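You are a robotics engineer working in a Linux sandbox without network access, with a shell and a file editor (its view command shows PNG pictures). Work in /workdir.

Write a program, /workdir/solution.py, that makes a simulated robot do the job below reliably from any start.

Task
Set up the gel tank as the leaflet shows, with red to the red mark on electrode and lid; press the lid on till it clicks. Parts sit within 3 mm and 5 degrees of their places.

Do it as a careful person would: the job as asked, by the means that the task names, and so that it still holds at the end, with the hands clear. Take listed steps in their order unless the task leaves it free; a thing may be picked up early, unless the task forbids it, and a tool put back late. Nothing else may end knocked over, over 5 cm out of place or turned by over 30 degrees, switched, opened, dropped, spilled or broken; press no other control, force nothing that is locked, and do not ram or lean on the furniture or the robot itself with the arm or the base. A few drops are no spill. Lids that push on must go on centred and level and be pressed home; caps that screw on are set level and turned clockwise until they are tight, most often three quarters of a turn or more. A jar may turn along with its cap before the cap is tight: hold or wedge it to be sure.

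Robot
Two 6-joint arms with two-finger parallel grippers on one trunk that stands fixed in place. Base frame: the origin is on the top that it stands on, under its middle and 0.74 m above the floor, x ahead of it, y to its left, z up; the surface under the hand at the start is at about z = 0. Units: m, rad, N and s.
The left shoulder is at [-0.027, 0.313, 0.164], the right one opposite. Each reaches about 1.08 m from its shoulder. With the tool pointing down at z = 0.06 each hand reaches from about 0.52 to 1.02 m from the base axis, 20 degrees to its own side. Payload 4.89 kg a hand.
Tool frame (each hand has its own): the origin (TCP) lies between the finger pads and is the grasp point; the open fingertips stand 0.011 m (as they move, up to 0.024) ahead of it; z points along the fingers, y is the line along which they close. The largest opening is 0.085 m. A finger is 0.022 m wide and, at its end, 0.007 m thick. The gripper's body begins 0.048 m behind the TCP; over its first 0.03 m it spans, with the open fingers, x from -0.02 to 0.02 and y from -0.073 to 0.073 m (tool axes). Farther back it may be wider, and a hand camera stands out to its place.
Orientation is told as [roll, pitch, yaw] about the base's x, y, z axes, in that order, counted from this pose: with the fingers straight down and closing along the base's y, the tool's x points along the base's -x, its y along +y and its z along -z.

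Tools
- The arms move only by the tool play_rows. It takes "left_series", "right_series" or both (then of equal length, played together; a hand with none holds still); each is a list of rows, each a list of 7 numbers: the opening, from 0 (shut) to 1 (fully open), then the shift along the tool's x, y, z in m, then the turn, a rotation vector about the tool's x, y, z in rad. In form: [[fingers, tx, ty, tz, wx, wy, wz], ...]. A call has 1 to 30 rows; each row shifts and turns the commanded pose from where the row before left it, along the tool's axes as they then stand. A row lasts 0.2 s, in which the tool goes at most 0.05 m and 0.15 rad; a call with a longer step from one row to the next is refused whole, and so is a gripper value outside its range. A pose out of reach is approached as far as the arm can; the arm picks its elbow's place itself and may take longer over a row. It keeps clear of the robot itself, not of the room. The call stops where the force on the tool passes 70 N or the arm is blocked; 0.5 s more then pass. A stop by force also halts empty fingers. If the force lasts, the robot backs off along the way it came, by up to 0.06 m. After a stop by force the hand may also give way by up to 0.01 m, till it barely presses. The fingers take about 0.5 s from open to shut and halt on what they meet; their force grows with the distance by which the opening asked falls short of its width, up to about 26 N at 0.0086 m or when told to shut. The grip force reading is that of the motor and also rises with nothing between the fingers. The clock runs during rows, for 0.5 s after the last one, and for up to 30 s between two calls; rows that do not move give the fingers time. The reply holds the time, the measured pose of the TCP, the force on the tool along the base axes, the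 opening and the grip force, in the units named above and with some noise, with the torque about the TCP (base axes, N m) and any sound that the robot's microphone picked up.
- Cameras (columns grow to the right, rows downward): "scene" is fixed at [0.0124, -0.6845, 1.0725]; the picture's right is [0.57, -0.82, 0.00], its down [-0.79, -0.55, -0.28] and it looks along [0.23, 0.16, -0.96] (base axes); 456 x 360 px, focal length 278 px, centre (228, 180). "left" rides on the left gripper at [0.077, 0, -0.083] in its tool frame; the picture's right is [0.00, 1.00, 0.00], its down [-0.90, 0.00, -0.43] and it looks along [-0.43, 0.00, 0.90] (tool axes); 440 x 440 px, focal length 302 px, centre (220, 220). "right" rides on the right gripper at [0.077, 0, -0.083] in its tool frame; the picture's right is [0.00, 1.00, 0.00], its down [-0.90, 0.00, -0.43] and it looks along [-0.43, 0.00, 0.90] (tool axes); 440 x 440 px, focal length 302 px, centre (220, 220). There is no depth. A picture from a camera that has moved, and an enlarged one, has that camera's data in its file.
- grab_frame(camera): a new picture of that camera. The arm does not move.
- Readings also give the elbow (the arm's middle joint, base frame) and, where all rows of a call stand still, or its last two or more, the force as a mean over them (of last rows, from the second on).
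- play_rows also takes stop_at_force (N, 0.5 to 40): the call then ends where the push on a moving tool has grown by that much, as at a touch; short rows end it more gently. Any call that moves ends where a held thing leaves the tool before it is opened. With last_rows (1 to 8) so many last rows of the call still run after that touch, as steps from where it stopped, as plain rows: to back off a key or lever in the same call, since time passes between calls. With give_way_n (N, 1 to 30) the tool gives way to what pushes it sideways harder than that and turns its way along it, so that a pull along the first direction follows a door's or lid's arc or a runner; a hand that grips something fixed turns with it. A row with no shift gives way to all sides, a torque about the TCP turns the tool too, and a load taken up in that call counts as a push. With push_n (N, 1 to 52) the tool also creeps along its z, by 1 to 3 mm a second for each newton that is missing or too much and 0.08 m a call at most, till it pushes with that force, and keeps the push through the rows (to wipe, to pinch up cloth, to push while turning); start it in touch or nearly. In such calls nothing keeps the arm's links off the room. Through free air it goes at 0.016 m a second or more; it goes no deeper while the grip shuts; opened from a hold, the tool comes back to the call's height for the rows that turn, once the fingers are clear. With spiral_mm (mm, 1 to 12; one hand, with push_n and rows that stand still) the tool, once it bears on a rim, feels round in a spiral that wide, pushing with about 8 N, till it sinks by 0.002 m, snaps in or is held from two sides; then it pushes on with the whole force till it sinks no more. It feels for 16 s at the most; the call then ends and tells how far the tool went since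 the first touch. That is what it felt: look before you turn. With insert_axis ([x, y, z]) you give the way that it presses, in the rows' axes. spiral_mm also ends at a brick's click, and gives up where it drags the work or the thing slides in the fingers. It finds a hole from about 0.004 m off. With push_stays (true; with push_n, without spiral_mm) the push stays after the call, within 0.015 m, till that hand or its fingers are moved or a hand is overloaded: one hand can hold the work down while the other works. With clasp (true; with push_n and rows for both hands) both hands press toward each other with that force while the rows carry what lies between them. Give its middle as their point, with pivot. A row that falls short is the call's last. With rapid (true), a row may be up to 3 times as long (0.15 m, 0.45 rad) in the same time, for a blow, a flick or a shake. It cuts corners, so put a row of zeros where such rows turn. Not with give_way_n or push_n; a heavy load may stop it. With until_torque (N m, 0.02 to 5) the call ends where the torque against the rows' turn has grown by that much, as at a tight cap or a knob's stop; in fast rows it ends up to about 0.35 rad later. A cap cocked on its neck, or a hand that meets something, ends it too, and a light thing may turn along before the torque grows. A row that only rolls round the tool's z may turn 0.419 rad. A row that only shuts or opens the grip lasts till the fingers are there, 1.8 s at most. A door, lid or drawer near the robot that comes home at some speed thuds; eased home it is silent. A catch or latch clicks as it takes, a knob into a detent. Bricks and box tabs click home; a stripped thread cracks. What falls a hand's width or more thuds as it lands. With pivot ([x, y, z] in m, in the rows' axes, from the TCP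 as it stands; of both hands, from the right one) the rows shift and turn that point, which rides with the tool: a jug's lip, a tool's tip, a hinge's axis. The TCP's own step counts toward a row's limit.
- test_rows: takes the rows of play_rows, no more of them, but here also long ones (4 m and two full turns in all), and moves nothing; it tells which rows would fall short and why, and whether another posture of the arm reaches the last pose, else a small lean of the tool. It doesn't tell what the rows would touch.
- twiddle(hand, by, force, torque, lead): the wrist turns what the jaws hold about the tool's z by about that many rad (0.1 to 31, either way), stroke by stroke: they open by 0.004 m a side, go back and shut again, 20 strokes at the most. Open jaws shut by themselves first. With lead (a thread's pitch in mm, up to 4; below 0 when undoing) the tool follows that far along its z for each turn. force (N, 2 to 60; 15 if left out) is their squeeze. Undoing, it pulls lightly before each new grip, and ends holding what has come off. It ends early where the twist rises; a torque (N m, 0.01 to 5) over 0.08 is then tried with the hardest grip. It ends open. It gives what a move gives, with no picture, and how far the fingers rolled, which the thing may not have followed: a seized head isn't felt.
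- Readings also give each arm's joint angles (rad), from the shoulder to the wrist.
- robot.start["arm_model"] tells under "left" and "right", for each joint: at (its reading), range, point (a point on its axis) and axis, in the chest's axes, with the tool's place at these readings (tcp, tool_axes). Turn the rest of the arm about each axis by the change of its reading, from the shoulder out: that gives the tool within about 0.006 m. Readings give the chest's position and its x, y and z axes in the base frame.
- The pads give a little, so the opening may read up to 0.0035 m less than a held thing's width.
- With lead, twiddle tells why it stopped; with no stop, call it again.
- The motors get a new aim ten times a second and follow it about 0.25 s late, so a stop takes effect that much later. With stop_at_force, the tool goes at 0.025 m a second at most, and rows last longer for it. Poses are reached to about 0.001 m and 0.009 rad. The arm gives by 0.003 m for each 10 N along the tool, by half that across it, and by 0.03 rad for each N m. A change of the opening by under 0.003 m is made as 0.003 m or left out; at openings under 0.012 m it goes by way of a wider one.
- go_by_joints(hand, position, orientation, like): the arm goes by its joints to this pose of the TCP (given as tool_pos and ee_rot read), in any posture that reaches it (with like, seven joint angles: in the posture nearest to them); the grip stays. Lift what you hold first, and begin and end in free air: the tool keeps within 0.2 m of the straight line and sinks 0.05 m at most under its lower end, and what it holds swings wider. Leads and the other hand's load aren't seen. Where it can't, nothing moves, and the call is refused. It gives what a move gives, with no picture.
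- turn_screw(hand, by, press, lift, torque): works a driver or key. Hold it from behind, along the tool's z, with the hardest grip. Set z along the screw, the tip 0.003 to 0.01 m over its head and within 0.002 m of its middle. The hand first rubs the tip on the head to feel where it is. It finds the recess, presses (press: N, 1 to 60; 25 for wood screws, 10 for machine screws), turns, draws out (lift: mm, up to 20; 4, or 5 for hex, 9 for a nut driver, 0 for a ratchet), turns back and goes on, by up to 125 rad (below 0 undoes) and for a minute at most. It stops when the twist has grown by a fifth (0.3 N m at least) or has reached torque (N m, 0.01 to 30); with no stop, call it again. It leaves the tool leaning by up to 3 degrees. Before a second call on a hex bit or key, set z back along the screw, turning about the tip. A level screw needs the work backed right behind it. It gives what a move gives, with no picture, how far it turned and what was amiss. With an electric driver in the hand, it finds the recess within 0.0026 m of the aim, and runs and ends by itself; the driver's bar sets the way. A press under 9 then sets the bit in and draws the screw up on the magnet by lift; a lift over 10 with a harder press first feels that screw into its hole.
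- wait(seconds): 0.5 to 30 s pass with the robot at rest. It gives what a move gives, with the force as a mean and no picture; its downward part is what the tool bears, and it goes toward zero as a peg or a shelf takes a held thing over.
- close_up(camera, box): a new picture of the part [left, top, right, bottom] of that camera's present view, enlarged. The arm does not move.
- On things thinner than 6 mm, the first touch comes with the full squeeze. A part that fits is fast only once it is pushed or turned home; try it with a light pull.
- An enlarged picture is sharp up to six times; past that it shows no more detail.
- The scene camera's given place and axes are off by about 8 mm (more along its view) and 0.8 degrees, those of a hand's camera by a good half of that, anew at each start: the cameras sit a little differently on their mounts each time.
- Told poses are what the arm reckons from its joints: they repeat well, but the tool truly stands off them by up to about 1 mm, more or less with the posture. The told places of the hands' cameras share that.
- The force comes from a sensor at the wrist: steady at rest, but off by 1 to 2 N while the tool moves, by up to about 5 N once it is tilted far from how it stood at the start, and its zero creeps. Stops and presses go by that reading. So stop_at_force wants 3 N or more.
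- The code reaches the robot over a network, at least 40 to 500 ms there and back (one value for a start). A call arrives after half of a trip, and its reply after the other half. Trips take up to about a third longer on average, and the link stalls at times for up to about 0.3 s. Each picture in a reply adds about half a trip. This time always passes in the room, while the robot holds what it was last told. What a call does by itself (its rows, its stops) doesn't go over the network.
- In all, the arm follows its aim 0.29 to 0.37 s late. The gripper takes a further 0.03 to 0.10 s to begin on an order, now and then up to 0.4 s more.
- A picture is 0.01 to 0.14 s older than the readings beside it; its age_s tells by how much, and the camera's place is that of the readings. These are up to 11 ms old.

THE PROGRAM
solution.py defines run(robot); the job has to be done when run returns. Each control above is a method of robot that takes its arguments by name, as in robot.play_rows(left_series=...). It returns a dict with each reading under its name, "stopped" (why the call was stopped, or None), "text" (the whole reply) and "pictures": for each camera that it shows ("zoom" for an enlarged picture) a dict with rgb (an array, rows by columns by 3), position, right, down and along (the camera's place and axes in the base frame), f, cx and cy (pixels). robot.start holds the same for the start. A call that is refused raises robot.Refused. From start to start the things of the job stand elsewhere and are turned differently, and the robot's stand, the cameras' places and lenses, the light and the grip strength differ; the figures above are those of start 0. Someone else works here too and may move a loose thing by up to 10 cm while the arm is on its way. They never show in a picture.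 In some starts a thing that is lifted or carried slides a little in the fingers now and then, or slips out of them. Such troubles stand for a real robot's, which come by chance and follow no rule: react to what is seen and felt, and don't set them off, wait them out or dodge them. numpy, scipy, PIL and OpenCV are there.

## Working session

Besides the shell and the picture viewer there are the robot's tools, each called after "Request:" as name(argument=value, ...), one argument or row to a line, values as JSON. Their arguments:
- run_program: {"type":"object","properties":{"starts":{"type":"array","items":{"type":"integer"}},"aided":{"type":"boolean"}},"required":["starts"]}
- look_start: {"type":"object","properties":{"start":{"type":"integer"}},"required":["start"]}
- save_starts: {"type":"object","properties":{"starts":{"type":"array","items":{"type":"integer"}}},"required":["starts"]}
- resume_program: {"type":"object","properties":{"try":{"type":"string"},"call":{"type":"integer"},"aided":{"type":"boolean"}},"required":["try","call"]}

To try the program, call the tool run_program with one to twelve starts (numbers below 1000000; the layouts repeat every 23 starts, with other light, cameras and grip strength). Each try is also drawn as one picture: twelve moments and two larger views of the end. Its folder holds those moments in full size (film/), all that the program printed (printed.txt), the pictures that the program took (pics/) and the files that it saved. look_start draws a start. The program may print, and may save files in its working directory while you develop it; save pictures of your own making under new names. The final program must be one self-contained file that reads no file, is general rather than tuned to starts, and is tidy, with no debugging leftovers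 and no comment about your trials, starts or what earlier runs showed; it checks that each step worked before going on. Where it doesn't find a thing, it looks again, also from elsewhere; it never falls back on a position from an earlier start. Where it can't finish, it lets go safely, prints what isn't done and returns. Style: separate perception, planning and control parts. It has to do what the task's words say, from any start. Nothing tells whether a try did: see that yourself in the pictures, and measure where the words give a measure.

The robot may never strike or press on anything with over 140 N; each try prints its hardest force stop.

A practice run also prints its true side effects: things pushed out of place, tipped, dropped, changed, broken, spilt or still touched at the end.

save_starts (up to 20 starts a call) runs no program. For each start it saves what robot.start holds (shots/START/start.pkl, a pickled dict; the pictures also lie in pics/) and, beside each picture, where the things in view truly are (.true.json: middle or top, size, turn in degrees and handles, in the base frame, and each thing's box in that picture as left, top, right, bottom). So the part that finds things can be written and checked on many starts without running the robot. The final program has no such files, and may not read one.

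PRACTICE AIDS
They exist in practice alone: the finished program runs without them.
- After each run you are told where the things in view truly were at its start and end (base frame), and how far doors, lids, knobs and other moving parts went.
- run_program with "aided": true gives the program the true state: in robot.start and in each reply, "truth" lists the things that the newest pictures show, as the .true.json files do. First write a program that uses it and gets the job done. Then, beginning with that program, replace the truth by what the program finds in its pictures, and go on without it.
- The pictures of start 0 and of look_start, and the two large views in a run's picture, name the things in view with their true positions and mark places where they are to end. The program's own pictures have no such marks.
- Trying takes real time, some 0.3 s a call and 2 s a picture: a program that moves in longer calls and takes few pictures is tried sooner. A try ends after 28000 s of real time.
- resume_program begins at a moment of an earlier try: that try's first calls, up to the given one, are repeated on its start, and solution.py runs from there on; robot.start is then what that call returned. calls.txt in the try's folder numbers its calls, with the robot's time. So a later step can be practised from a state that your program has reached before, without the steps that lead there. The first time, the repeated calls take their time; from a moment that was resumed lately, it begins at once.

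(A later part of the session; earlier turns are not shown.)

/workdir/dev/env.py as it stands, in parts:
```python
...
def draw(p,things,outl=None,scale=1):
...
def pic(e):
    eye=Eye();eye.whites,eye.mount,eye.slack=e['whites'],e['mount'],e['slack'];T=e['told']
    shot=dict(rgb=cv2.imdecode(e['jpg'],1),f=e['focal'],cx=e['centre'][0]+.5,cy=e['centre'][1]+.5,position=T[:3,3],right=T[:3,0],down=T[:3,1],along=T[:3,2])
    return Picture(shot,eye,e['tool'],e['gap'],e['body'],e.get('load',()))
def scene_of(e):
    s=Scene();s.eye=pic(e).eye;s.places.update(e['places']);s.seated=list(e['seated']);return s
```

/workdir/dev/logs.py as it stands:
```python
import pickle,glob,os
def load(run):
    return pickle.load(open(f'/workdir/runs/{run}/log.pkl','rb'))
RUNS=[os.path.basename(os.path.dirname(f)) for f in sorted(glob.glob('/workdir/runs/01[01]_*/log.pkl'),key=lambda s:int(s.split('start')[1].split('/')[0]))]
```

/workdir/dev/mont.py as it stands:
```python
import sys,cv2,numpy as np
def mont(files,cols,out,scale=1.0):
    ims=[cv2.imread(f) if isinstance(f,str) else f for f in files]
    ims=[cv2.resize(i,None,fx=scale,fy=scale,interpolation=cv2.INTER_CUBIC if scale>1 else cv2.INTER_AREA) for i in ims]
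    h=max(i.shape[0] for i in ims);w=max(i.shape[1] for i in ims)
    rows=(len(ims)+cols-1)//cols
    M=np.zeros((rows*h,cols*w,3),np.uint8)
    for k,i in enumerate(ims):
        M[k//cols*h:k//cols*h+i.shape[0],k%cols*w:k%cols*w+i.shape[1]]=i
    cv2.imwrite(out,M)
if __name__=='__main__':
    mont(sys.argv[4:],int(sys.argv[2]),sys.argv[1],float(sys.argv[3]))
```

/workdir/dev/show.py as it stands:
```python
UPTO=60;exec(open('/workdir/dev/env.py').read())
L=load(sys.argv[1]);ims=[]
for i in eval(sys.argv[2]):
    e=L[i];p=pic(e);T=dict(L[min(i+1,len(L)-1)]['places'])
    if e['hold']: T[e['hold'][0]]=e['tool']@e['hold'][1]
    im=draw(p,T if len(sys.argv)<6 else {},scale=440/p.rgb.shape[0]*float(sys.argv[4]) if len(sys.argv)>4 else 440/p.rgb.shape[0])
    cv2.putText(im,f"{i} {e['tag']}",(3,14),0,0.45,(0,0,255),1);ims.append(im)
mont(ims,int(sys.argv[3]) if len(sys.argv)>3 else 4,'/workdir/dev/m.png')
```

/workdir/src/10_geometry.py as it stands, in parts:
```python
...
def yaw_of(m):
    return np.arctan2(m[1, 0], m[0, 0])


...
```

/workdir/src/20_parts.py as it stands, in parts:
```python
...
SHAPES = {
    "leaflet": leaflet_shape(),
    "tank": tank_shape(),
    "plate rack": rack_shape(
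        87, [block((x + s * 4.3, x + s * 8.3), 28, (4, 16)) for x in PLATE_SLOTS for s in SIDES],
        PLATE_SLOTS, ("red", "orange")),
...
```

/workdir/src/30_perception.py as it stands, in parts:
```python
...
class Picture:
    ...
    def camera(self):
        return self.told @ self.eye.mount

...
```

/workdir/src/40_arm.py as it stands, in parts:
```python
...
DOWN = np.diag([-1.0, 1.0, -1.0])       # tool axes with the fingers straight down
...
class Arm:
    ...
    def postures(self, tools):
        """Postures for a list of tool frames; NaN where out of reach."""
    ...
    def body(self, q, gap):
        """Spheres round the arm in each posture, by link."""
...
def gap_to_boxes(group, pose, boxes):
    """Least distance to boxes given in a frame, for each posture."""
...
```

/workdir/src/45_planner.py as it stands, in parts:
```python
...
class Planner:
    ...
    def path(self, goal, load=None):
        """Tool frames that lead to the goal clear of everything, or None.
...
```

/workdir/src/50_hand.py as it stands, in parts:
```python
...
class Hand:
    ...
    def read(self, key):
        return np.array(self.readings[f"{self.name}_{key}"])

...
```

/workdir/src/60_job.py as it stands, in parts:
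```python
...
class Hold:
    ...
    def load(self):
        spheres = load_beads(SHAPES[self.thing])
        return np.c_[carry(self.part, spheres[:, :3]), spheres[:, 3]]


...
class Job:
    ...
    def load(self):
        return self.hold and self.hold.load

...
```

```bash
cd /workdir; tail -40 runs/017_start105/trace.txt | cut -c1-260; tail -30 runs/017_start105/printed.txt | cut -c1-300
```

```text
 982.5  sits carrier [ 0.1 -0.3  1.1]
 982.5  accept first gate 0.94/124 moved 1.0mm 0.4deg err [-0.3 -0.   0.4] yaw 99.6/-80.0 tilt 179.4/0
 982.5  sits first gate [ 0.  -0.6  0.6]
 982.5  accept second gate 0.80/145 moved 1.0mm 0.8deg err [ 0.3 -0.2 -0.3] yaw 99.4/-80.0 tilt 1.0/0
 982.5  sits second gate [-0.1 -0.4 -0.1]
 982.5  accept purple comb 0.78/139 moved 0.8mm 1.2deg err [ 0.1  0.3 -0.3] yaw 98.3/-81.0 tilt 0.4/0
 982.5  sits purple comb [ 0.3 -0.2 -0.2]
 982.5  accept yellow comb 0.85/121 moved 2.3mm 0.6deg err [-0.8 -0.5 -0.2] yaw 99.1/-81.0 tilt 0.4/0
 982.5  sits yellow comb [ 0.  -0.7 -0. ]
 982.5  accept green comb 0.78/124 moved 0.8mm 0.3deg err [ 0.4 -0.9 -0.3] yaw 99.5/-80.0 tilt 0.5/0
 982.5  sits green comb [ 0.3 -0.3 -0.2]
 982.5 > shift lid #466
 982.5  > plan lid #466
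 982.5   = direct True pinch 1 merit 0.044 drop 0.0 tilt 22/23 tip [ 0.   6.2 53.2]
 982.5  > take lid #466
 988.3   pic 130 take
 988.3   accept lid 0.82/137 moved 0.3mm 0.0deg err [-0.7 -0.   0. ] yaw 89.2/90.0 tilt 0.0/0
 999.8  > insert #474
1002.7   pic 131 hover
1002.7   in hand lid 0.84/83 shift [-0.9  0.  -0.4] [0.4 0.1 0.1] err [-0.7 -0.1 -0.3] yaw 99.3/100.0 tilt 0.6/0
1004.7   accept tank 0.62/124 moved 0.3mm 0.0deg err [-0.2  0.4 -0.1] yaw 99.4/100.0 tilt 0.1/0
1004.7   > lower #477
1005.9      #479 play_rows STOP stopped in row 17 (right hand): the force on the tool changed by as much as was asked; the commanded pose now   F [ 0.8 -0.1  0.7] gap 0.05
1010.2    = height 1.5
1010.2   > press #479
1015.9      #485 play_rows   snap F [-5.7  3.9 24.6] gap 0.05
1022.3 > inspect #488
1022.3  > check_tank #488
1024.5   pic 132 look
1024.5     #491 play_rows STOP stopped in row 7 (right hand): the arm was blocked (upper arm on something outside); the commanded pose is now  F [ 0.7 -0.7 -1.5] gap 0.0853
1029.0     #493 play_rows STOP stopped in row 2 (right hand): the arm was blocked (upper arm on something outside); the commanded pose is now  F [ 0.8 -0.3 -1.1] gap 0.0853
1031.6   NO TRAVEL to [ 205.  -677.9  228.2] from [ 208.1 -675.   229.6]
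1033.8   pic 133 look
1033.8  accept lid 0.59/369 moved 0.8mm 0.3deg err [-1.8 14.2 -0.2] yaw 99.5/100.0 tilt 0.4/0
1033.8  sits lid [-0.   0.7 -0.1]
1033.8 > withdraw #496
1033.8  > put_back #496
1036.9  pic 134 look
1036.9 END [('tank', [0.0, 0.0, 24.0], 0.0, 0), ('carrier', [-0.0, -1.0, 44.0], 0.0, 0), ('black electrode', [-99.0, -1.0, 48.0], 0.0, 0), ('red electrode', [98.0, -0.0, 48.0], 0.0, 0), ('gate', [-57.0, -0.0, 47.0], 0.0, 0), ('gate', [58.0, -0.0, 47.0], 0.0, 0
1036.9 cpu 165 calls 498 pics 135
Looking again: the red electrode slipped out of the fingers.
Looking again: the red electrode slipped out of the fingers.
Looking again: the red electrode slipped out of the fingers.
Looking again: the red electrode can't be brought over its place.
Looking again: the first gate is not where it was.
Looking again: the green comb slipped out of the fingers.
The gel tank is set up and its lid has clicked.
```

```bash
cd /workdir; export OMP_NUM_THREADS=1 OPENBLAS_NUM_THREADS=1; sed -n '/^49[0-4]\b/p;/^ *49[0-4][ :]/p' runs/017_start105/calls.txt | cut -c1-400; head -3 runs/017_start105/calls.txt | cut -c1-300; cat > dev/t17.py <<'E'
UPTO=60;exec(open('/workdir/dev/env.py').read())
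L=load('017_start105')
arm=ARMS['right']
for i in (131,132,133,134):
    e=L[i];q=arm.postures(e['tool'])[0];print(i,e['tag'],e['tool'][:3,3],q)
    b=arm.body(q,.085)
    for th in ('tank','lid'):
        if th in e['places']:
            print('  ',th,e['places'][th][:3,3],{k:round(float(gap_to_boxes(v,e['places'][th],[SHAPES[th].bounds])[0])*1e3) for k,v in b.items()})
print(arm.shoulder)
E
python3 dev/t17.py
```

```text
490 1024.9 s close_up
490 1024.9 s close_up
491 1027.6 s play_rows
491 1027.6 s play_rows
492 1029.0 s wait
492 1029.0 s wait
493 1030.3 s play_rows
493 1030.3 s play_rows
494 1031.6 s wait
494 1031.6 s wait
1 1.4 s play_rows
2 2.8 s play_rows
3 6.2 s play_rows
131 hover<over_tank<insert [ 0.25 -0.55  0.17] [-0.84 -0.47  2.36  1.67  1.9  -0.96]
   tank [ 0.25 -0.55 -0.  ] {'foot': 44, 'upper': 140, 'fore': 340, 'wrist': 316, 'hand': 114}
132 look<check_tank<inspect [ 0.28 -0.53  0.27] [-0.59 -0.55  2.19  1.51  2.   -1.26]
   tank [ 0.25 -0.55 -0.  ] {'foot': 44, 'upper': 159, 'fore': 410, 'wrist': 401, 'hand': 205}
   lid [ 0.25 -0.55  0.04] {'foot': 62, 'upper': 139, 'fore': 354, 'wrist': 347, 'hand': 149}
133 look<check_tank<inspect [ 0.21 -0.66  0.24] [-1.57 -0.48  2.17  1.49  1.51 -2.8 ]
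   tank [ 0.25 -0.55 -0.  ] {'foot': 34, 'upper': 98, 'fore': 428, 'wrist': 392, 'hand': 179}
   lid [ 0.25 -0.55  0.04] {'foot': -17, 'upper': 49, 'fore': 380, 'wrist': 338, 'hand': 124}
134 look<withdraw<<module> [ 0.24 -0.56  0.22] [-1.05 -0.75  2.38  1.66  1.77 -1.77]
   tank [ 0.25 -0.55 -0.  ] {'foot': 44, 'upper': 125, 'fore': 373, 'wrist': 362, 'hand': 159}
   lid [ 0.25 -0.55  0.04] {'foot': 29, 'upper': 95, 'fore': 321, 'wrist': 307, 'hand': 103}
[ 0.06 -0.42  0.16]
```

```bash
cd /workdir; ls runs/017_start105 runs/017_start105/film; python3 -c "
import pickle
s=pickle.load(open('shots/0/start.pkl','rb'))
import pprint
pprint.pprint(s['arm_model']['right'])"
```

```text
runs/017_start105:
calls.txt
film
film.png
log.pkl
pics
printed.txt
solution.py
trace.txt

runs/017_start105/film:
00_0s.png
01_49s.png
02_76s.png
03_116s.png
04_151s.png
05_230s.png
06_287s.png
07_435s.png
08_563s.png
09_778s.png
10_911s.png
11_1038s.png
{'at': [0.00716, 0.25412, 0.0, 1.47358, 1.72857, 1.5708, 0.00681],
 'axis': [[0.0, 0.0, 1.0],
          [-0.0071, 1.0, 0.0],
          [0.0, 0.0, 0.0],
          [-0.0071, 1.0, 0.0],
          [0.0071, -1.0, 0.0],
          [-1.0, -0.0071, -0.0008],
          [0.0008, 0.0, -1.0]],
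 'point': [[0.06, -0.42, 0.0],
           [0.059, -0.282, 0.0],
           [0.059, -0.282, 0.0],
           [0.1668, -0.4122, 0.4114],
           [0.554, -0.4095, 0.3501],
           [0.5531, -0.2825, 0.3501],
           [0.6532, -0.2818, 0.2502]],
 'range': [[-2.96706, 2.96706],
           [-1.65806, 1.95477],
           [0.0, 0.0],
           [0.03491, 2.86234],
           [-1.15192, 4.76475],
           [-2.96706, 2.96706],
           [-3.05433, 3.05433]],
 'slides': [False, False, False, False, False, False, False],
 'tcp': [0.6533, -0.2818, 0.1082],
 'tool_axes': [[-1.0, -0.0003, -0.0008],
               [-0.0003, 1.0, 0.0],
               [0.0008, 0.0, -1.0]]}
```

```bash
cd /workdir; export OMP_NUM_THREADS=1 OPENBLAS_NUM_THREADS=1; grep -n "shift lid" runs/017_start100/trace.txt; awk '/shift lid/{f=1} f' runs/017_start100/trace.txt | cut -c1-200 | head -90; python3 dev/show.py 017_start100 "[66,67,68,69]" 2 1.5
```

```text
241: 410.9 > shift lid #229
258: 437.1 > shift lid #243
 410.9 > shift lid #229
 410.9  > plan lid #229
 410.9   = direct True pinch 0 merit 0.069 drop 0.0 tilt 0/0 tip [ 0.  0. 49.]
 410.9  > take lid #229
 418.2   pic 62 take
 418.2   accept lid 0.77/141 moved 0.8mm 0.1deg err [1.5 1.1 0.7] yaw -135.1/-135.0 tilt 0.0/0
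 426.8     #237 play_rows STOP stopped in row 5 (left hand): the held thing left the tool; the commanded pose is now the measured one  F [-0.4  0.4  0.3] gap 0.0
 428.4   !! Setback the lid slipped out of the fingers
 428.4  > put_back #237
 428.4  > search_for lid #237
 431.0   pic 63 look
 433.8   pic 64 look
 433.8   accept lid 0.82/382 moved 2.6mm 0.5deg err [ 1.6 -0.5  0.3] yaw -135.5/-135.0 tilt 0.0/0
 433.8   > check_closely lid #241
 437.1    pic 65 look
 437.1    accept lid 0.81/188 moved 0.3mm 0.1deg err [ 1.5 -0.6  0.1] yaw -135.4/-135.0 tilt 0.0/0
 437.1    = True
 437.1 > shift lid #243
 437.1  > plan lid #243
 437.1   = direct True pinch 0 merit 0.069 drop 0.0 tilt 0/0 tip [ 0.  0. 49.]
 437.1  > take lid #243
 441.1   pic 66 take
 441.1   accept lid 0.73/147 moved 2.9mm 0.1deg err [2.6 2.  0.2] yaw -135.5/-135.0 tilt 0.0/0
 451.6  > insert #251
 456.5   pic 67 hover
 456.5   in hand lid 0.68/82 shift [  0.2  -0.6 -11.4] [-0.   0.2 -0.3] err [ -3.3  -0.3 -11.4] yaw -20.6/-20.0 tilt 0.4/0
 458.2   accept tank 0.77/174 moved 0.7mm 0.1deg err [ 1.9 -0.3  1.8] yaw -20.4/-20.0 tilt 0.0/0
 458.2   > lower #254
 464.3    = height -7.1
 464.3   > press #257
 486.8   pic 68 hover
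 486.8   in hand lid 0.62/73 shift [0.1 0.1 2.6] [-0.1  0.9  0. ] err [ -2.2   0.1 -12.1] yaw -20.6/-20.0 tilt 1.2/2
 488.5   accept tank 0.77/175 moved 0.4mm 0.0deg err [ 2.2 -0.1  1.8] yaw -20.4/-20.0 tilt 0.0/0
 488.5   > lower #278
 495.4    = height -9.4
 495.4   > press #281
 515.8   > check_tank #298
 517.8    pic 69 look
 520.8    pic 70 look
 520.8    REJECT tank 0.00/0 moved 0.0mm 0.0deg err [ 1.2 -0.1  1.8] yaw -20.4/-20.0 tilt 0.0/0
 520.8    > search_for tank #302
 523.8     pic 71 look
 526.9     pic 72 look
 530.0     pic 73 look
 534.8     pic 74 look
 538.3     pic 75 look
 543.6     pic 76 roam
 546.8     pic 77 roam
 551.0     pic 78 roam
 555.1     pic 79 roam
 555.1     accept tank 0.68/177 moved 4.1mm 0.3deg err [2.4 3.5 0.2] yaw -20.2/-20.0 tilt 0.0/0
 555.1     > check_closely tank #320
 568.5      pic 80 look
 572.2      pic 81 look
 576.0      pic 82 look
 576.0      = False
 580.5     pic 83 roam
 580.5     accept tank 0.55/263 moved 0.4mm 0.0deg err [2.1 3.7 0.1] yaw -20.1/-20.0 tilt 0.0/0
 580.5     > check_closely tank #329
 584.6      pic 84 look
 590.1      pic 85 look
 590.1        #334 play_rows STOP stopped in row 4 (left hand): the held thing left the tool; the commanded pose is now the measured one  F [-0.5  0.4  0.6] gap 0.0
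 592.4      !! Setback the lid slipped out of the fingers
 592.4  > put_back #334
 592.4  > search_for lid #334
 594.2   pic 86 look
 596.8   pic 87 look
 596.8   > hunt lid #338
 596.8    REJECT lid 0.28/201 moved 142.9mm 147.1deg err [-99.3 -54.7 -41.6] yaw -147.2/-154.0 tilt 4.4/25
 596.8    = False
 600.2   pic 88 look
 600.2   > hunt lid #340
 600.2    REJECT lid 0.31/486 moved 93.6mm 23.1deg err [115.3  30.1  -4.7] yaw -20.9/-154.0 tilt 9.6/25
 600.2    = False
 605.1   pic 89 look
 605.1   > hunt lid #342
 605.1    REJECT lid 0.29/690 moved 93.6mm 22.2deg err [115.4  30.8  -6. ] yaw -20.3/-154.0 tilt 8.9/25
 605.1    = False
 609.4   pic 90 look
 609.4   > hunt lid #344
 609.4    REJECT lid 0.28/880 moved 93.9mm 22.0deg err [115.8  30.5  -6. ] yaw -20.2/-154.0 tilt 8.7/25
 609.4    = False
 613.7   pic 91 roam
 613.7   > hunt lid #346
 613.7    REJECT lid 0.28/1045 moved 94.1mm 22.1deg err [116.2  30.4  -6.2] yaw -20.2/-154.0 tilt 8.7/25
 613.7    = False
 618.8   pic 92 roam
 618.8   > hunt lid #348
 618.8    REJECT lid 0.11/271 moved 346.7mm 136.3deg err [378.  -97.5 -40.1] yaw -136.3/-154.0 tilt 1.5/25
 618.8    = False
```

View /workdir/dev/m.png

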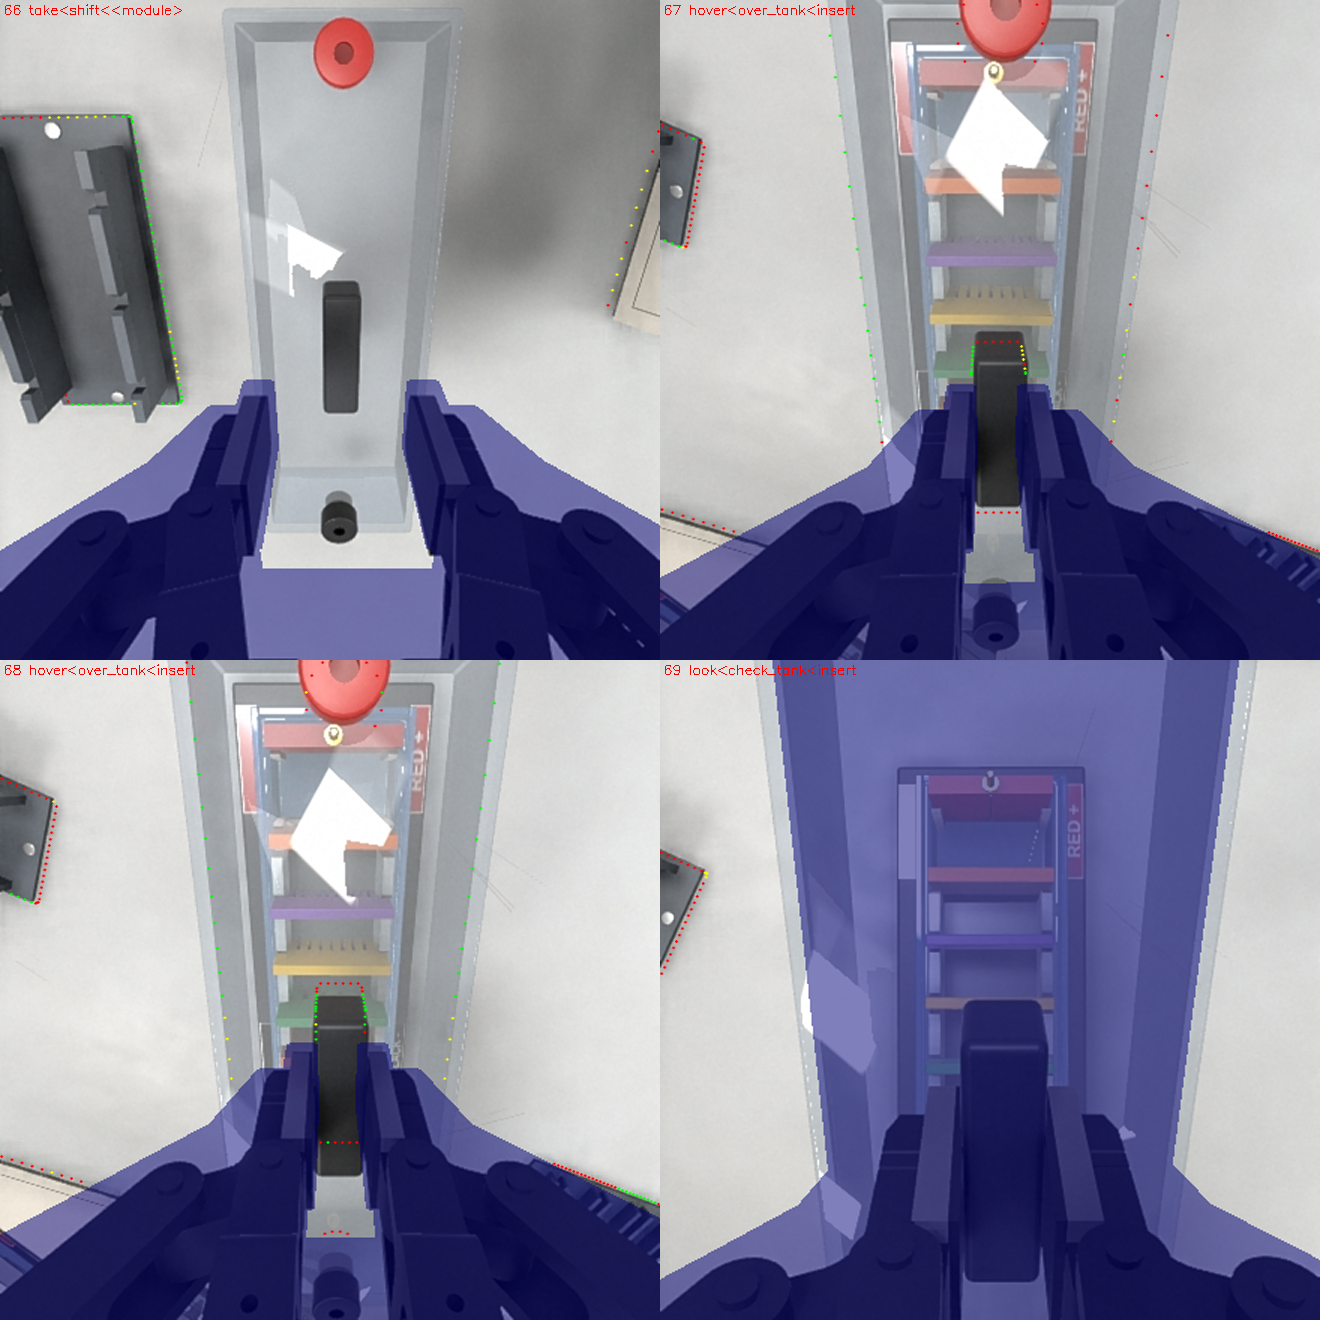

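```bash
cd /workdir; export OMP_NUM_THREADS=1 OPENBLAS_NUM_THREADS=1; head -60 runs/017_start100/trace.txt | cut -c1-220; grep -h "True mount" runs/01[5-7]_start*/trace.txt | cut -c1-150
```

```text
   1.6 > survey #3
   8.9  pic 0 roam
  11.5  pic 1 roam
  14.9  pic 2 roam
  14.9  accept leaflet 0.91/142 at [447.6 563.9  -0. ] 
  14.9  > check_from_above leaflet #9
  17.9   pic 3 roam
  21.6   pic 4 roam
  21.6   accept leaflet 0.76/255 at [445.7 563.   -0.1] err [ 5.8 -2.5 -0.6] yaw 43.9/44.0 tilt 0.0/0
  21.6  accept tank 0.73/737 at [613.5 319.2   0. ] err [ 6.5 -1.8  0. ] yaw -20.2/-20.0 tilt 0.0/0
  21.6  > calibrate tank #13
  26.4   pic 5 look
  38.9   pic 6 look
  44.9   pic 7 look
  51.7   pic 8 look
  55.1   pic 9 look
  55.1   = True mount [-2.2 -0.7 -8.1] [9.  2.6 3.2] err [ 1.5 -0.1  2.1] yaw -20.3/-20.0 tilt 0.0/0
  55.1  accept leaflet 0.76/280 moved 6.7mm 0.1deg err [ 0.6  1.8 -0.4] yaw 43.8/44.0 tilt 0.0/0
  55.1  accept plate rack 0.81/152 at [282.  198.3  -0. ] 
  55.1  > check_closely plate rack #24
  61.0   pic 10 look
  61.0   fill plate rack True [2.5 0.4 0. ] [('red e', 0.79, 'err [ 1.5  1.  -0.5] y'), ('first', 0.91, 'err [ 1.5  0.4 -0. ] y'), ('secon', 0.82, 'err [ 2.5  0.8 -0. ] y'), ('black', 0.79, 'err [ 1.5  1.6 -0.5] y')]
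  61.0   = True
  61.0  accept comb rack 0.74/299 at [758.9 516.8   0. ] 
  61.0  > check_closely comb rack #26
  68.3   pic 11 look
  68.3   fill comb rack True [-1.1 -0.4 -0. ] [('purpl', 0.98, 'err [0.8 0.5 0. ] yaw '), ('yello', 0.77, 'err [1.1 0.8 0. ] yaw '), ('green', 0.83, 'err [1.5 0.2 0. ] yaw ')]
  68.3   = True
  68.3  accept lid 0.70/749 at [681.7 609.5   0.1] err [1.7 0.5 0.1] yaw -135.4/-135.0 tilt 0.0/0
  68.3  > check_closely lid #28
  73.4   pic 12 look
  73.4   accept lid 0.81/154 moved 0.7mm 0.3deg err [1.1 0.6 0.2] yaw -135.1/-135.0 tilt 0.0/0
  73.4   = True
  73.4  accept carrier 0.70/1133 at [425.7 147.9   0.2] err [-1.3 -1.1  0.2] yaw 172.5/172.0 tilt 0.0/0
  73.4  > check_closely carrier #30
  79.1   pic 13 look
  79.1   accept carrier 0.75/298 moved 2.7mm 0.3deg err [1.  0.2 0.2] yaw 172.3/172.0 tilt 0.0/0
  79.1   = True
  79.1 > shift red electrode #32
  79.1  > plan red electrode #32
  79.1   = direct True pinch 0 merit 0.069 drop 0.0 tilt 0/0 tip [ 0.  0. 37.]
  79.1  > take red electrode #32
  84.4   pic 14 take
  84.4   accept red electrode 0.77/67 moved 1.3mm 0.2deg err [ 0.4  0.2 -0.4] yaw 44.6/45.0 tilt 0.0/0
  94.9  > insert #40
  98.5   pic 15 hover
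  98.5   pic 16 hover
  98.5   in hand red electrode 0.73/104 shift [ 0.5  0.9 -3.5] [ 0.8 -0.   0.1] err [ 1.  -0.1  2.4] yaw -20.2/-20.0 tilt 0.8/0
 100.7   accept tank 0.84/114 moved 1.3mm 0.0deg err [1.2 1.1 2. ] yaw -20.3/-20.0 tilt 0.0/0
 100.7   > lower #44
 102.9      #47 play_rows STOP stopped in row 16 (left hand): the force on the tool changed by as much as was asked; the commanded pose now l  F [-1.5  0.3  1.3] gap 0.008
 106.9    = height 0.5
 111.4  pic 17 shift
 111.4  accept red electrode 0.89/64 moved 1.0mm 0.2deg err [1.3 0.  2.5] yaw -20.5/-20.0 tilt 0.1/0
 111.4  sits red electrode [0.2 0.  1. ]
 111.4 > shift black electrode #51
 111.4  > plan black electrode #51
 111.4   = direct True pinch 0 merit 0.069 drop 0.0 tilt 0/0 tip [ 0.  0. 37.]
 111.4  > take black electrode #51
 119.2   pic 18 take
  44.1   = True mount [-1.2 -2.7  4.9] [ 0.8 -0.2  8.8] err [0.5 1.  0.3] yaw 177.9/178.0 tilt 0.0/0
  46.8   = True mount [ 1.1 -2.6  4.6] [-3.   2.4  4.4] err [-0.4  1.3 -0.5] yaw 99.5/100.0 tilt 0.0/0
  40.2   = True mount [0.3 0.9 8. ] [ 8.3  1.  19.8] err [ 0.1 -1.  -0.9] yaw 65.5/66.0 tilt 0.0/0
  46.5   = True mount [-5.  -4.8 -9.6] [1.1 1.6 0.1] err [-0.3  1.   0.3] yaw -124.8/-125.0 tilt 0.0/0
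  37.9   = True mount [ 0.   4.  -2.9] [-1.7 -4.5 -1.8] err [-0.3 -0.4 -0.5] yaw 72.7/72.0 tilt 0.0/0
  54.2   = True mount [-0.6 -0.4 -5.3] [-2.8  6.2  5.4] err [-0.6 -1.4 -1.1] yaw -165.8/-165.0 tilt 0.0/0
  37.5   = True mount [-0.1 -3.9 -5.5] [ 7.2  0.8 -3.2] err [1.1 0.2 0.4] yaw 3.0/3.0 tilt 0.0/0
  58.1   = True mount [1.9 2.4 4.9] [ 0.2 -4.2  2.1] err [-0.2 -1.1  0.1] yaw 149.7/150.0 tilt 0.0/0
  69.4   = True mount [ 4.2  0.2 -0.2] [-4.9 -1.6 -0.3] err [ 0.9 -2.1  0.2] yaw 40.4/40.0 tilt 0.0/0
  39.0   = True mount [ 5.4 -0.   5.7] [-3.4 -4.3 -2.2] err [ 1.4 -1.7 -0.1] yaw 137.5/138.0 tilt 0.0/0
  41.6   = True mount [-3.3 -3.7 -0.4] [ 3.5 -2.4  7.6] err [ 1.3 -0.1 -0.2] yaw 88.8/88.0 tilt 0.0/0
  39.1   = True mount [-4.7  0.5  7.5] [-3.3 -1.3 -2. ] err [0.9 0.8 0.5] yaw 18.4/18.0 tilt 0.0/0
  47.5   = True mount [-0.3 -1.   4.5] [ 0.4  3.1 -7.9] err [ 0.8 -0.3  0.2] yaw 132.7/133.0 tilt 0.0/0
  53.0   = True mount [-1.8  1.9  2.4] [-2.9 -3.1 -0.2] err [ 0.1 -1.7 -0.7] yaw -121.4/-121.0 tilt 0.0/0
  44.2   = True mount [-0.7 -2.9  4.8] [ 0.1 -1.5 11.1] err [0.5 1.  0.4] yaw 177.7/178.0 tilt 0.0/0
  58.7   = True mount [-2.4  0.7 -7.6] [ 0.4  7.1 -1.3] err [-1.  -1.   0.3] yaw 142.0/142.0 tilt 0.0/0
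  47.3   = True mount [ 1.4 -2.7  4.4] [-3.4  0.8  3.8] err [-0.4  1.2 -0.5] yaw 99.5/100.0 tilt 0.0/0
  40.6   = True mount [-1.2  0.8  7.6] [ 7.8  5.6 10.2] err [ 0.1 -1.1 -0.4] yaw 66.1/66.0 tilt 0.0/0
  54.5   = True mount [ 0.6  0.8 -6. ] [ 0.2  2.5 11. ] err [-0.6 -1.5 -0.4] yaw -166.2/-165.0 tilt 0.0/0
  58.5   = True mount [1.4 2.4 4.9] [ 0.5 -2.4 -0.7] err [-0.2 -1.   0.1] yaw 149.9/150.0 tilt 0.0/0
  49.0   = True mount [ 3.8  0.6 -0.6] [-4.7 -0.8 -0.5] err [ 0.7 -2.3  0.8] yaw 40.4/40.0 tilt 0.0/0
  40.0   = True mount [ 5.7 -0.1  5.6] [-4.1 -5.1 -0.6] err [ 1.4 -1.7 -0. ] yaw 137.4/138.0 tilt 0.0/0
  40.7   = True mount [ 1.5  1.9 14.3] [ 3.5 -2.1  4.3] err [ 0.7 -0.6  0.1] yaw 74.0/74.0 tilt 0.0/0
  52.1   = True mount [-2.   2.2  1.3] [ 0.5 -2.9  2.9] err [-1.1  0.9  0.4] yaw 25.2/25.0 tilt 0.0/0
  55.1   = True mount [-2.2 -0.7 -8.1] [9.  2.6 3.2] err [ 1.5 -0.1  2.1] yaw -20.3/-20.0 tilt 0.0/0
  48.7   = True mount [7.2 0.6 7. ] [-1.5  7.7 -1.6] err [-0.5  0.6  0.8] yaw 162.1/162.0 tilt 0.0/0
  45.3   = True mount [-3.9 -0.7 -1.7] [ -3.7   7.2 -10.6] err [ 0.2 -1.3 -0. ] yaw -121.3/-121.0 tilt 0.0/0
  55.5   = True mount [-1.3  0.6 -7.9] [-2.3 -9.7  3.8] err [-0.3  1.1 -0.1] yaw 177.7/178.0 tilt 0.0/0
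  57.4   = True mount [  3.5   3.8 -11.1] [ 4.4 -7.8 -4.7] err [-1.8  0.7  0.2] yaw 142.1/142.0 tilt 0.0/0
  57.0   = True mount [-3.3 -0.3 -3. ] [ 7.5 -4.8  2.2] err [-0.8 -0.1 -0.4] yaw 99.2/100.0 tilt 0.0/0
  46.4   = True mount [-1.3 -1.6 -0.7] [ 0.9 -1.3  1.8] err [0.9 0.9 0.3] yaw 66.4/66.0 tilt 0.0/0
  37.8   = True mount [-0.5  0.2  1.3] [ -6.2  -0.3 -12. ] err [-0.5 -1.1  0. ] yaw -124.5/-125.0 tilt 0.0/0
  45.8   = True mount [3.6 0.8 3. ] [ -8.6   4.5 -12.5] err [ 0.6  1.7 -0.9] yaw 72.9/72.0 tilt 0.0/0
  49.5   = True mount [0.4 1.2 3.5] [ 1.6 -7.1 10.6] err [-1.7 -1.9 -0.1] yaw -166.2/-165.0 tilt 0.0/0
  42.0   = True mount [-0.2 -3.5 -0.8] [-1.5  6.1 -1.6] err [-1.5  1.  -0.2] yaw 3.6/3.0 tilt 0.0/0
  62.5   = True mount [-1.3  0.4 -1.5] [ 1.5  0.3 -0.8] err [ 0.5 -1.  -0.2] yaw 150.5/150.0 tilt 0.0/0
```

```bash
cd /workdir; export OMP_NUM_THREADS=1 OPENBLAS_NUM_THREADS=1; grep -E "in hand|accept tank|height" runs/017_start100/trace.txt | cut -c1-160 | head -40; cat > dev/t18.py <<'E'
UPTO=60;exec(open('/workdir/dev/env.py').read())
L=load('017_start100')
for i in range(5,10):
    e=L[i];p=pic(e);print(i,p.camera[:3,3],p.camera[:3,2],p.focal,np.degrees(yaw_of(p.tool[:3,:3]@DOWN)))
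s=scene_of(L[10])
ims=[]
for i in range(5,10):
    p=pic(L[i]);p.eye=s.eye
    ims.append(draw(p,{'tank':s.places['tank']},scale=1.5))
mont(ims,3,'/workdir/dev/m.png')
E
python3 dev/t18.py
```

```text
  21.6  accept tank 0.73/737 at [613.5 319.2   0. ] err [ 6.5 -1.8  0. ] yaw -20.2/-20.0 tilt 0.0/0
  98.5   in hand red electrode 0.73/104 shift [ 0.5  0.9 -3.5] [ 0.8 -0.   0.1] err [ 1.  -0.1  2.4] yaw -20.2/-20.0 tilt 0.8/0
 100.7   accept tank 0.84/114 moved 1.3mm 0.0deg err [1.2 1.1 2. ] yaw -20.3/-20.0 tilt 0.0/0
 106.9    = height 0.5
 133.7   in hand black electrode 0.75/109 shift [-0.7 -0.   1.2] [-0.2  0.2 -0.1] err [1.  0.3 2.5] yaw 159.9/160.0 tilt 0.3/0
 147.0     accept tank 0.84/264 moved 79.6mm 9.0deg err [1.7 1.3 0.4] yaw -20.3/-20.0 tilt 0.0/0
 149.4      accept tank 0.90/137 moved 0.6mm 0.0deg err [2.2 1.1 0.2] yaw -20.3/-20.0 tilt 0.0/0
 157.6   in hand black electrode 0.74/103 shift [  0.1  -0.6 -11.2] [ 0.4 -0.1 -0. ] err [1.2 0.8 1.9] yaw 160.0/160.0 tilt 0.8/1
 159.7   accept tank 0.85/116 moved 0.8mm 0.0deg err [1.5 0.8 0.5] yaw -20.2/-20.0 tilt 0.0/0
 165.4    = height 2.3
 219.5   in hand carrier 0.83/306 shift [ 0.5 -0.8  2.3] [-0.1 -0.4  0.2] err [1.9 0.6 3. ] yaw 159.7/160.0 tilt 0.2/0
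 221.2   accept tank 0.72/75 moved 0.8mm 0.1deg err [2.2 0.3 0.8] yaw -20.3/-20.0 tilt 0.0/0
 226.9    = height 2.4
 251.1   in hand first gate 0.89/110 shift [2.5 0.8 1.6] [-0.5  0.2  0.3] err [ 2.1 -1.7  1.5] yaw -19.5/-20.0 tilt 0.5/0
 253.2   accept tank 0.75/87 moved 0.9mm 0.0deg err [ 1.9 -0.4  1.2] yaw -20.3/-20.0 tilt 0.0/0
 259.8    = height 0.3
 283.6   in hand second gate 0.84/112 shift [2.4 1.1 0.9] [-0.5  0.3  0.3] err [ 2.3 -1.5  1.1] yaw -19.8/-20.0 tilt 0.5/0
 285.7   accept tank 0.88/81 moved 0.3mm 0.0deg err [ 1.8 -1.6  1.3] yaw -20.2/-20.0 tilt 0.0/0
 292.4    = height -0.3
 315.6   in hand purple comb 0.63/82 shift [2.4 1.3 0.8] [-0.6  0.2  0.2] err [ 2.2 -2.5  0.4] yaw -20.3/-20.0 tilt 0.6/0
 317.9   accept tank 0.82/63 moved 1.1mm 0.0deg err [ 2.5 -0.8  1.3] yaw -20.3/-20.0 tilt 0.0/0
 324.4    = height -0.7
 347.8   in hand yellow comb 0.61/86 shift [2.4 0.9 1.8] [-0.3  0.1 -0.2] err [ 1.5 -1.7  1. ] yaw -20.3/-20.0 tilt 0.1/0
 350.0   accept tank 0.81/70 moved 0.6mm 0.1deg err [ 2.  -0.7  1.6] yaw -20.3/-20.0 tilt 0.0/0
 356.5    = height 5.3
 359.7   in hand yellow comb 0.64/86 shift [0.1 0.2 0.5] [0.  0.  0.3] err [ 1.9 -1.4  1.7] yaw -20.0/-20.0 tilt 0.1/1
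 361.9   accept tank 0.89/64 moved 0.5mm 0.1deg err [ 2.1 -0.2  1.8] yaw -20.4/-20.0 tilt 0.0/0
 368.8    = height -0.0
 392.1   in hand green comb 0.58/82 shift [ 2.3  0.3 -1. ] [ 0.2  0.1 -0. ] err [ 1.1 -2.9 -2.1] yaw -20.6/-21.0 tilt 0.4/0
 394.3   accept tank 0.87/66 moved 0.4mm 0.0deg err [ 1.7 -0.3  1.9] yaw -20.4/-20.0 tilt 0.0/0
 401.2    = height -3.9
 410.9   accept tank 0.80/268 moved 0.5mm 0.0deg err [1.3 0.  1.9] yaw -20.4/-20.0 tilt 0.0/0
 456.5   in hand lid 0.68/82 shift [  0.2  -0.6 -11.4] [-0.   0.2 -0.3] err [ -3.3  -0.3 -11.4] yaw -20.6/-20.0 tilt 0.4/0
 458.2   accept tank 0.77/174 moved 0.7mm 0.1deg err [ 1.9 -0.3  1.8] yaw -20.4/-20.0 tilt 0.0/0
 464.3    = height -7.1
 486.8   in hand lid 0.62/73 shift [0.1 0.1 2.6] [-0.1  0.9  0. ] err [ -2.2   0.1 -12.1] yaw -20.6/-20.0 tilt 1.2/2
 488.5   accept tank 0.77/175 moved 0.4mm 0.0deg err [ 2.2 -0.1  1.8] yaw -20.4/-20.0 tilt 0.0/0
 495.4    = height -9.4
 555.1     accept tank 0.68/177 moved 4.1mm 0.3deg err [2.4 3.5 0.2] yaw -20.2/-20.0 tilt 0.0/0
 580.5     accept tank 0.55/263 moved 0.4mm 0.0deg err [2.1 3.7 0.1] yaw -20.1/-20.0 tilt 0.0/0
5 [0.73 0.29 0.33] [-0.35  0.1  -0.93] 397.3 -149.42739297011872
6 [0.73 0.28 0.27] [-0.41  0.13 -0.9 ] 301.6 162.4335349195884
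7 [0.53 0.33 0.35] [ 0.24 -0.05 -0.97] 407.0 -10.485127650894063
8 [0.79 0.29 0.23] [-0.64  0.1  -0.76] 301.6 147.1928575691085
9 [0.63 0.24 0.34] [-0.04  0.24 -0.97] 380.2 98.49144498298851
```

View /workdir/dev/m.png

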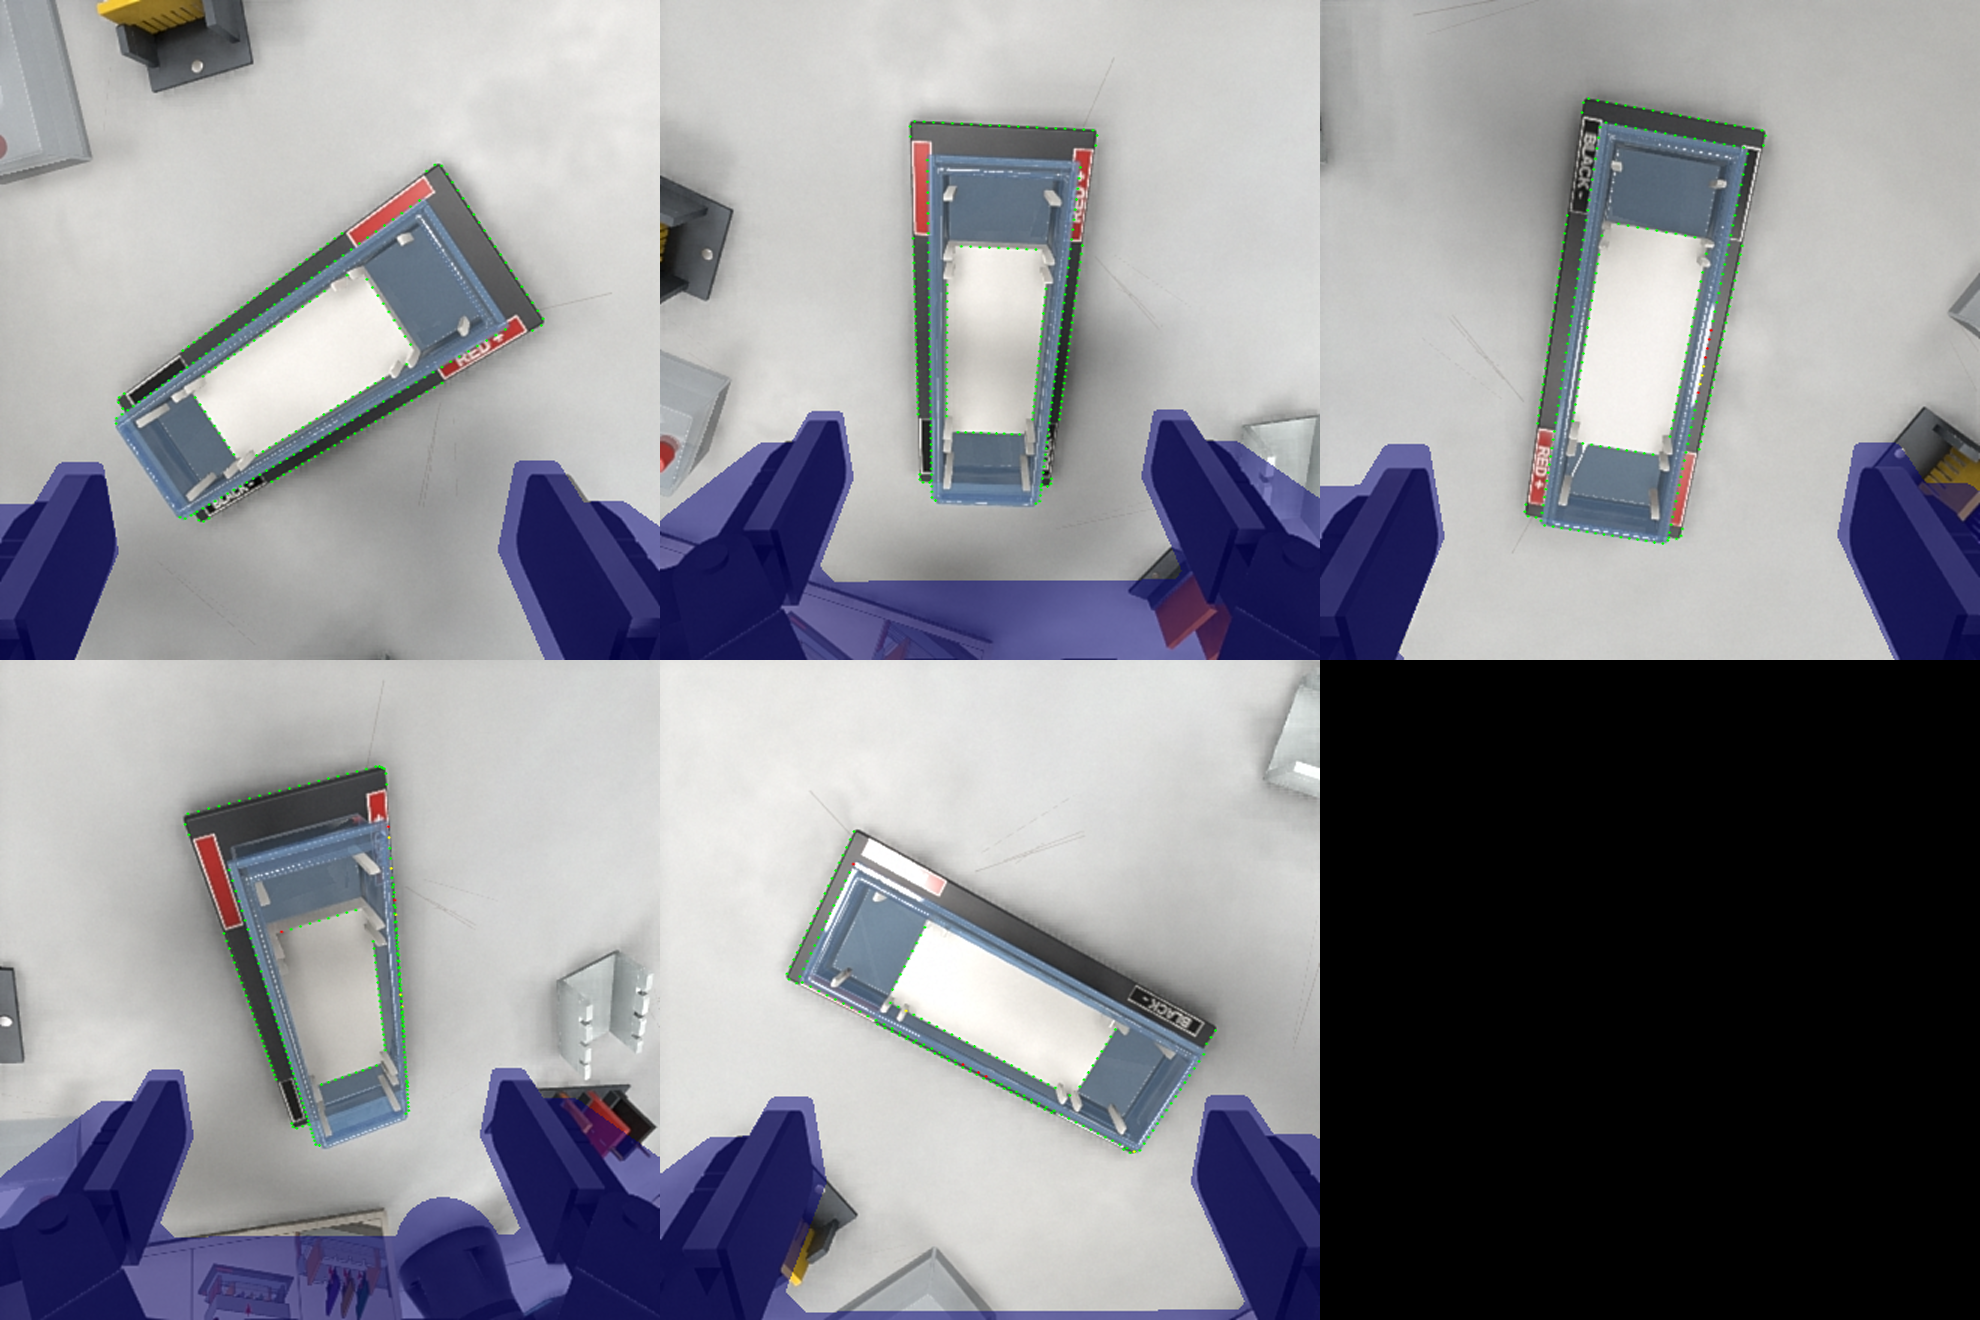

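```bash
cd /workdir; export OMP_NUM_THREADS=1 OPENBLAS_NUM_THREADS=1; cat dev/logs.py; cat > dev/t19.py <<'E'
UPTO=60;exec(open('/workdir/dev/env.py').read())
import os
C=[]
for d in sorted(glob.glob('/workdir/runs/01[3-9]_start*')+glob.glob('/workdir/runs/02*_start*')):
    if not os.path.exists(d+'/log.pkl'): continue
    L=pickle.load(open(d+'/log.pkl','rb'))
    first=True
    for i,e in enumerate(L):
        if e['hold'] and e['hold'][0]=='lid' and e['tag'].startswith('hover'):
            if first: C.append((os.path.basename(d),i,e))
            first=False
        elif not e['hold']: first=True
pickle.dump(C,open('/workdir/dev/lids.pkl','wb'));print(len(C))
ims=[]
for n,i,e in C[::4][:12]:
    p=pic(e);im=p.rgb[...,::-1].copy();cv2.putText(im,f"{n} {i}",(3,430),0,0.45,(0,0,255),1);ims.append(im)
mont(ims,4,'/workdir/dev/m.png')
E
python3 dev/t19.py
```

```text
import pickle,glob,os
def load(run):
    return pickle.load(open(f'/workdir/runs/{run}/log.pkl','rb'))
RUNS=[os.path.basename(os.path.dirname(f)) for f in sorted(glob.glob('/workdir/runs/01[01]_*/log.pkl'),key=lambda s:int(s.split('start')[1].split('/')[0]))]
34
```

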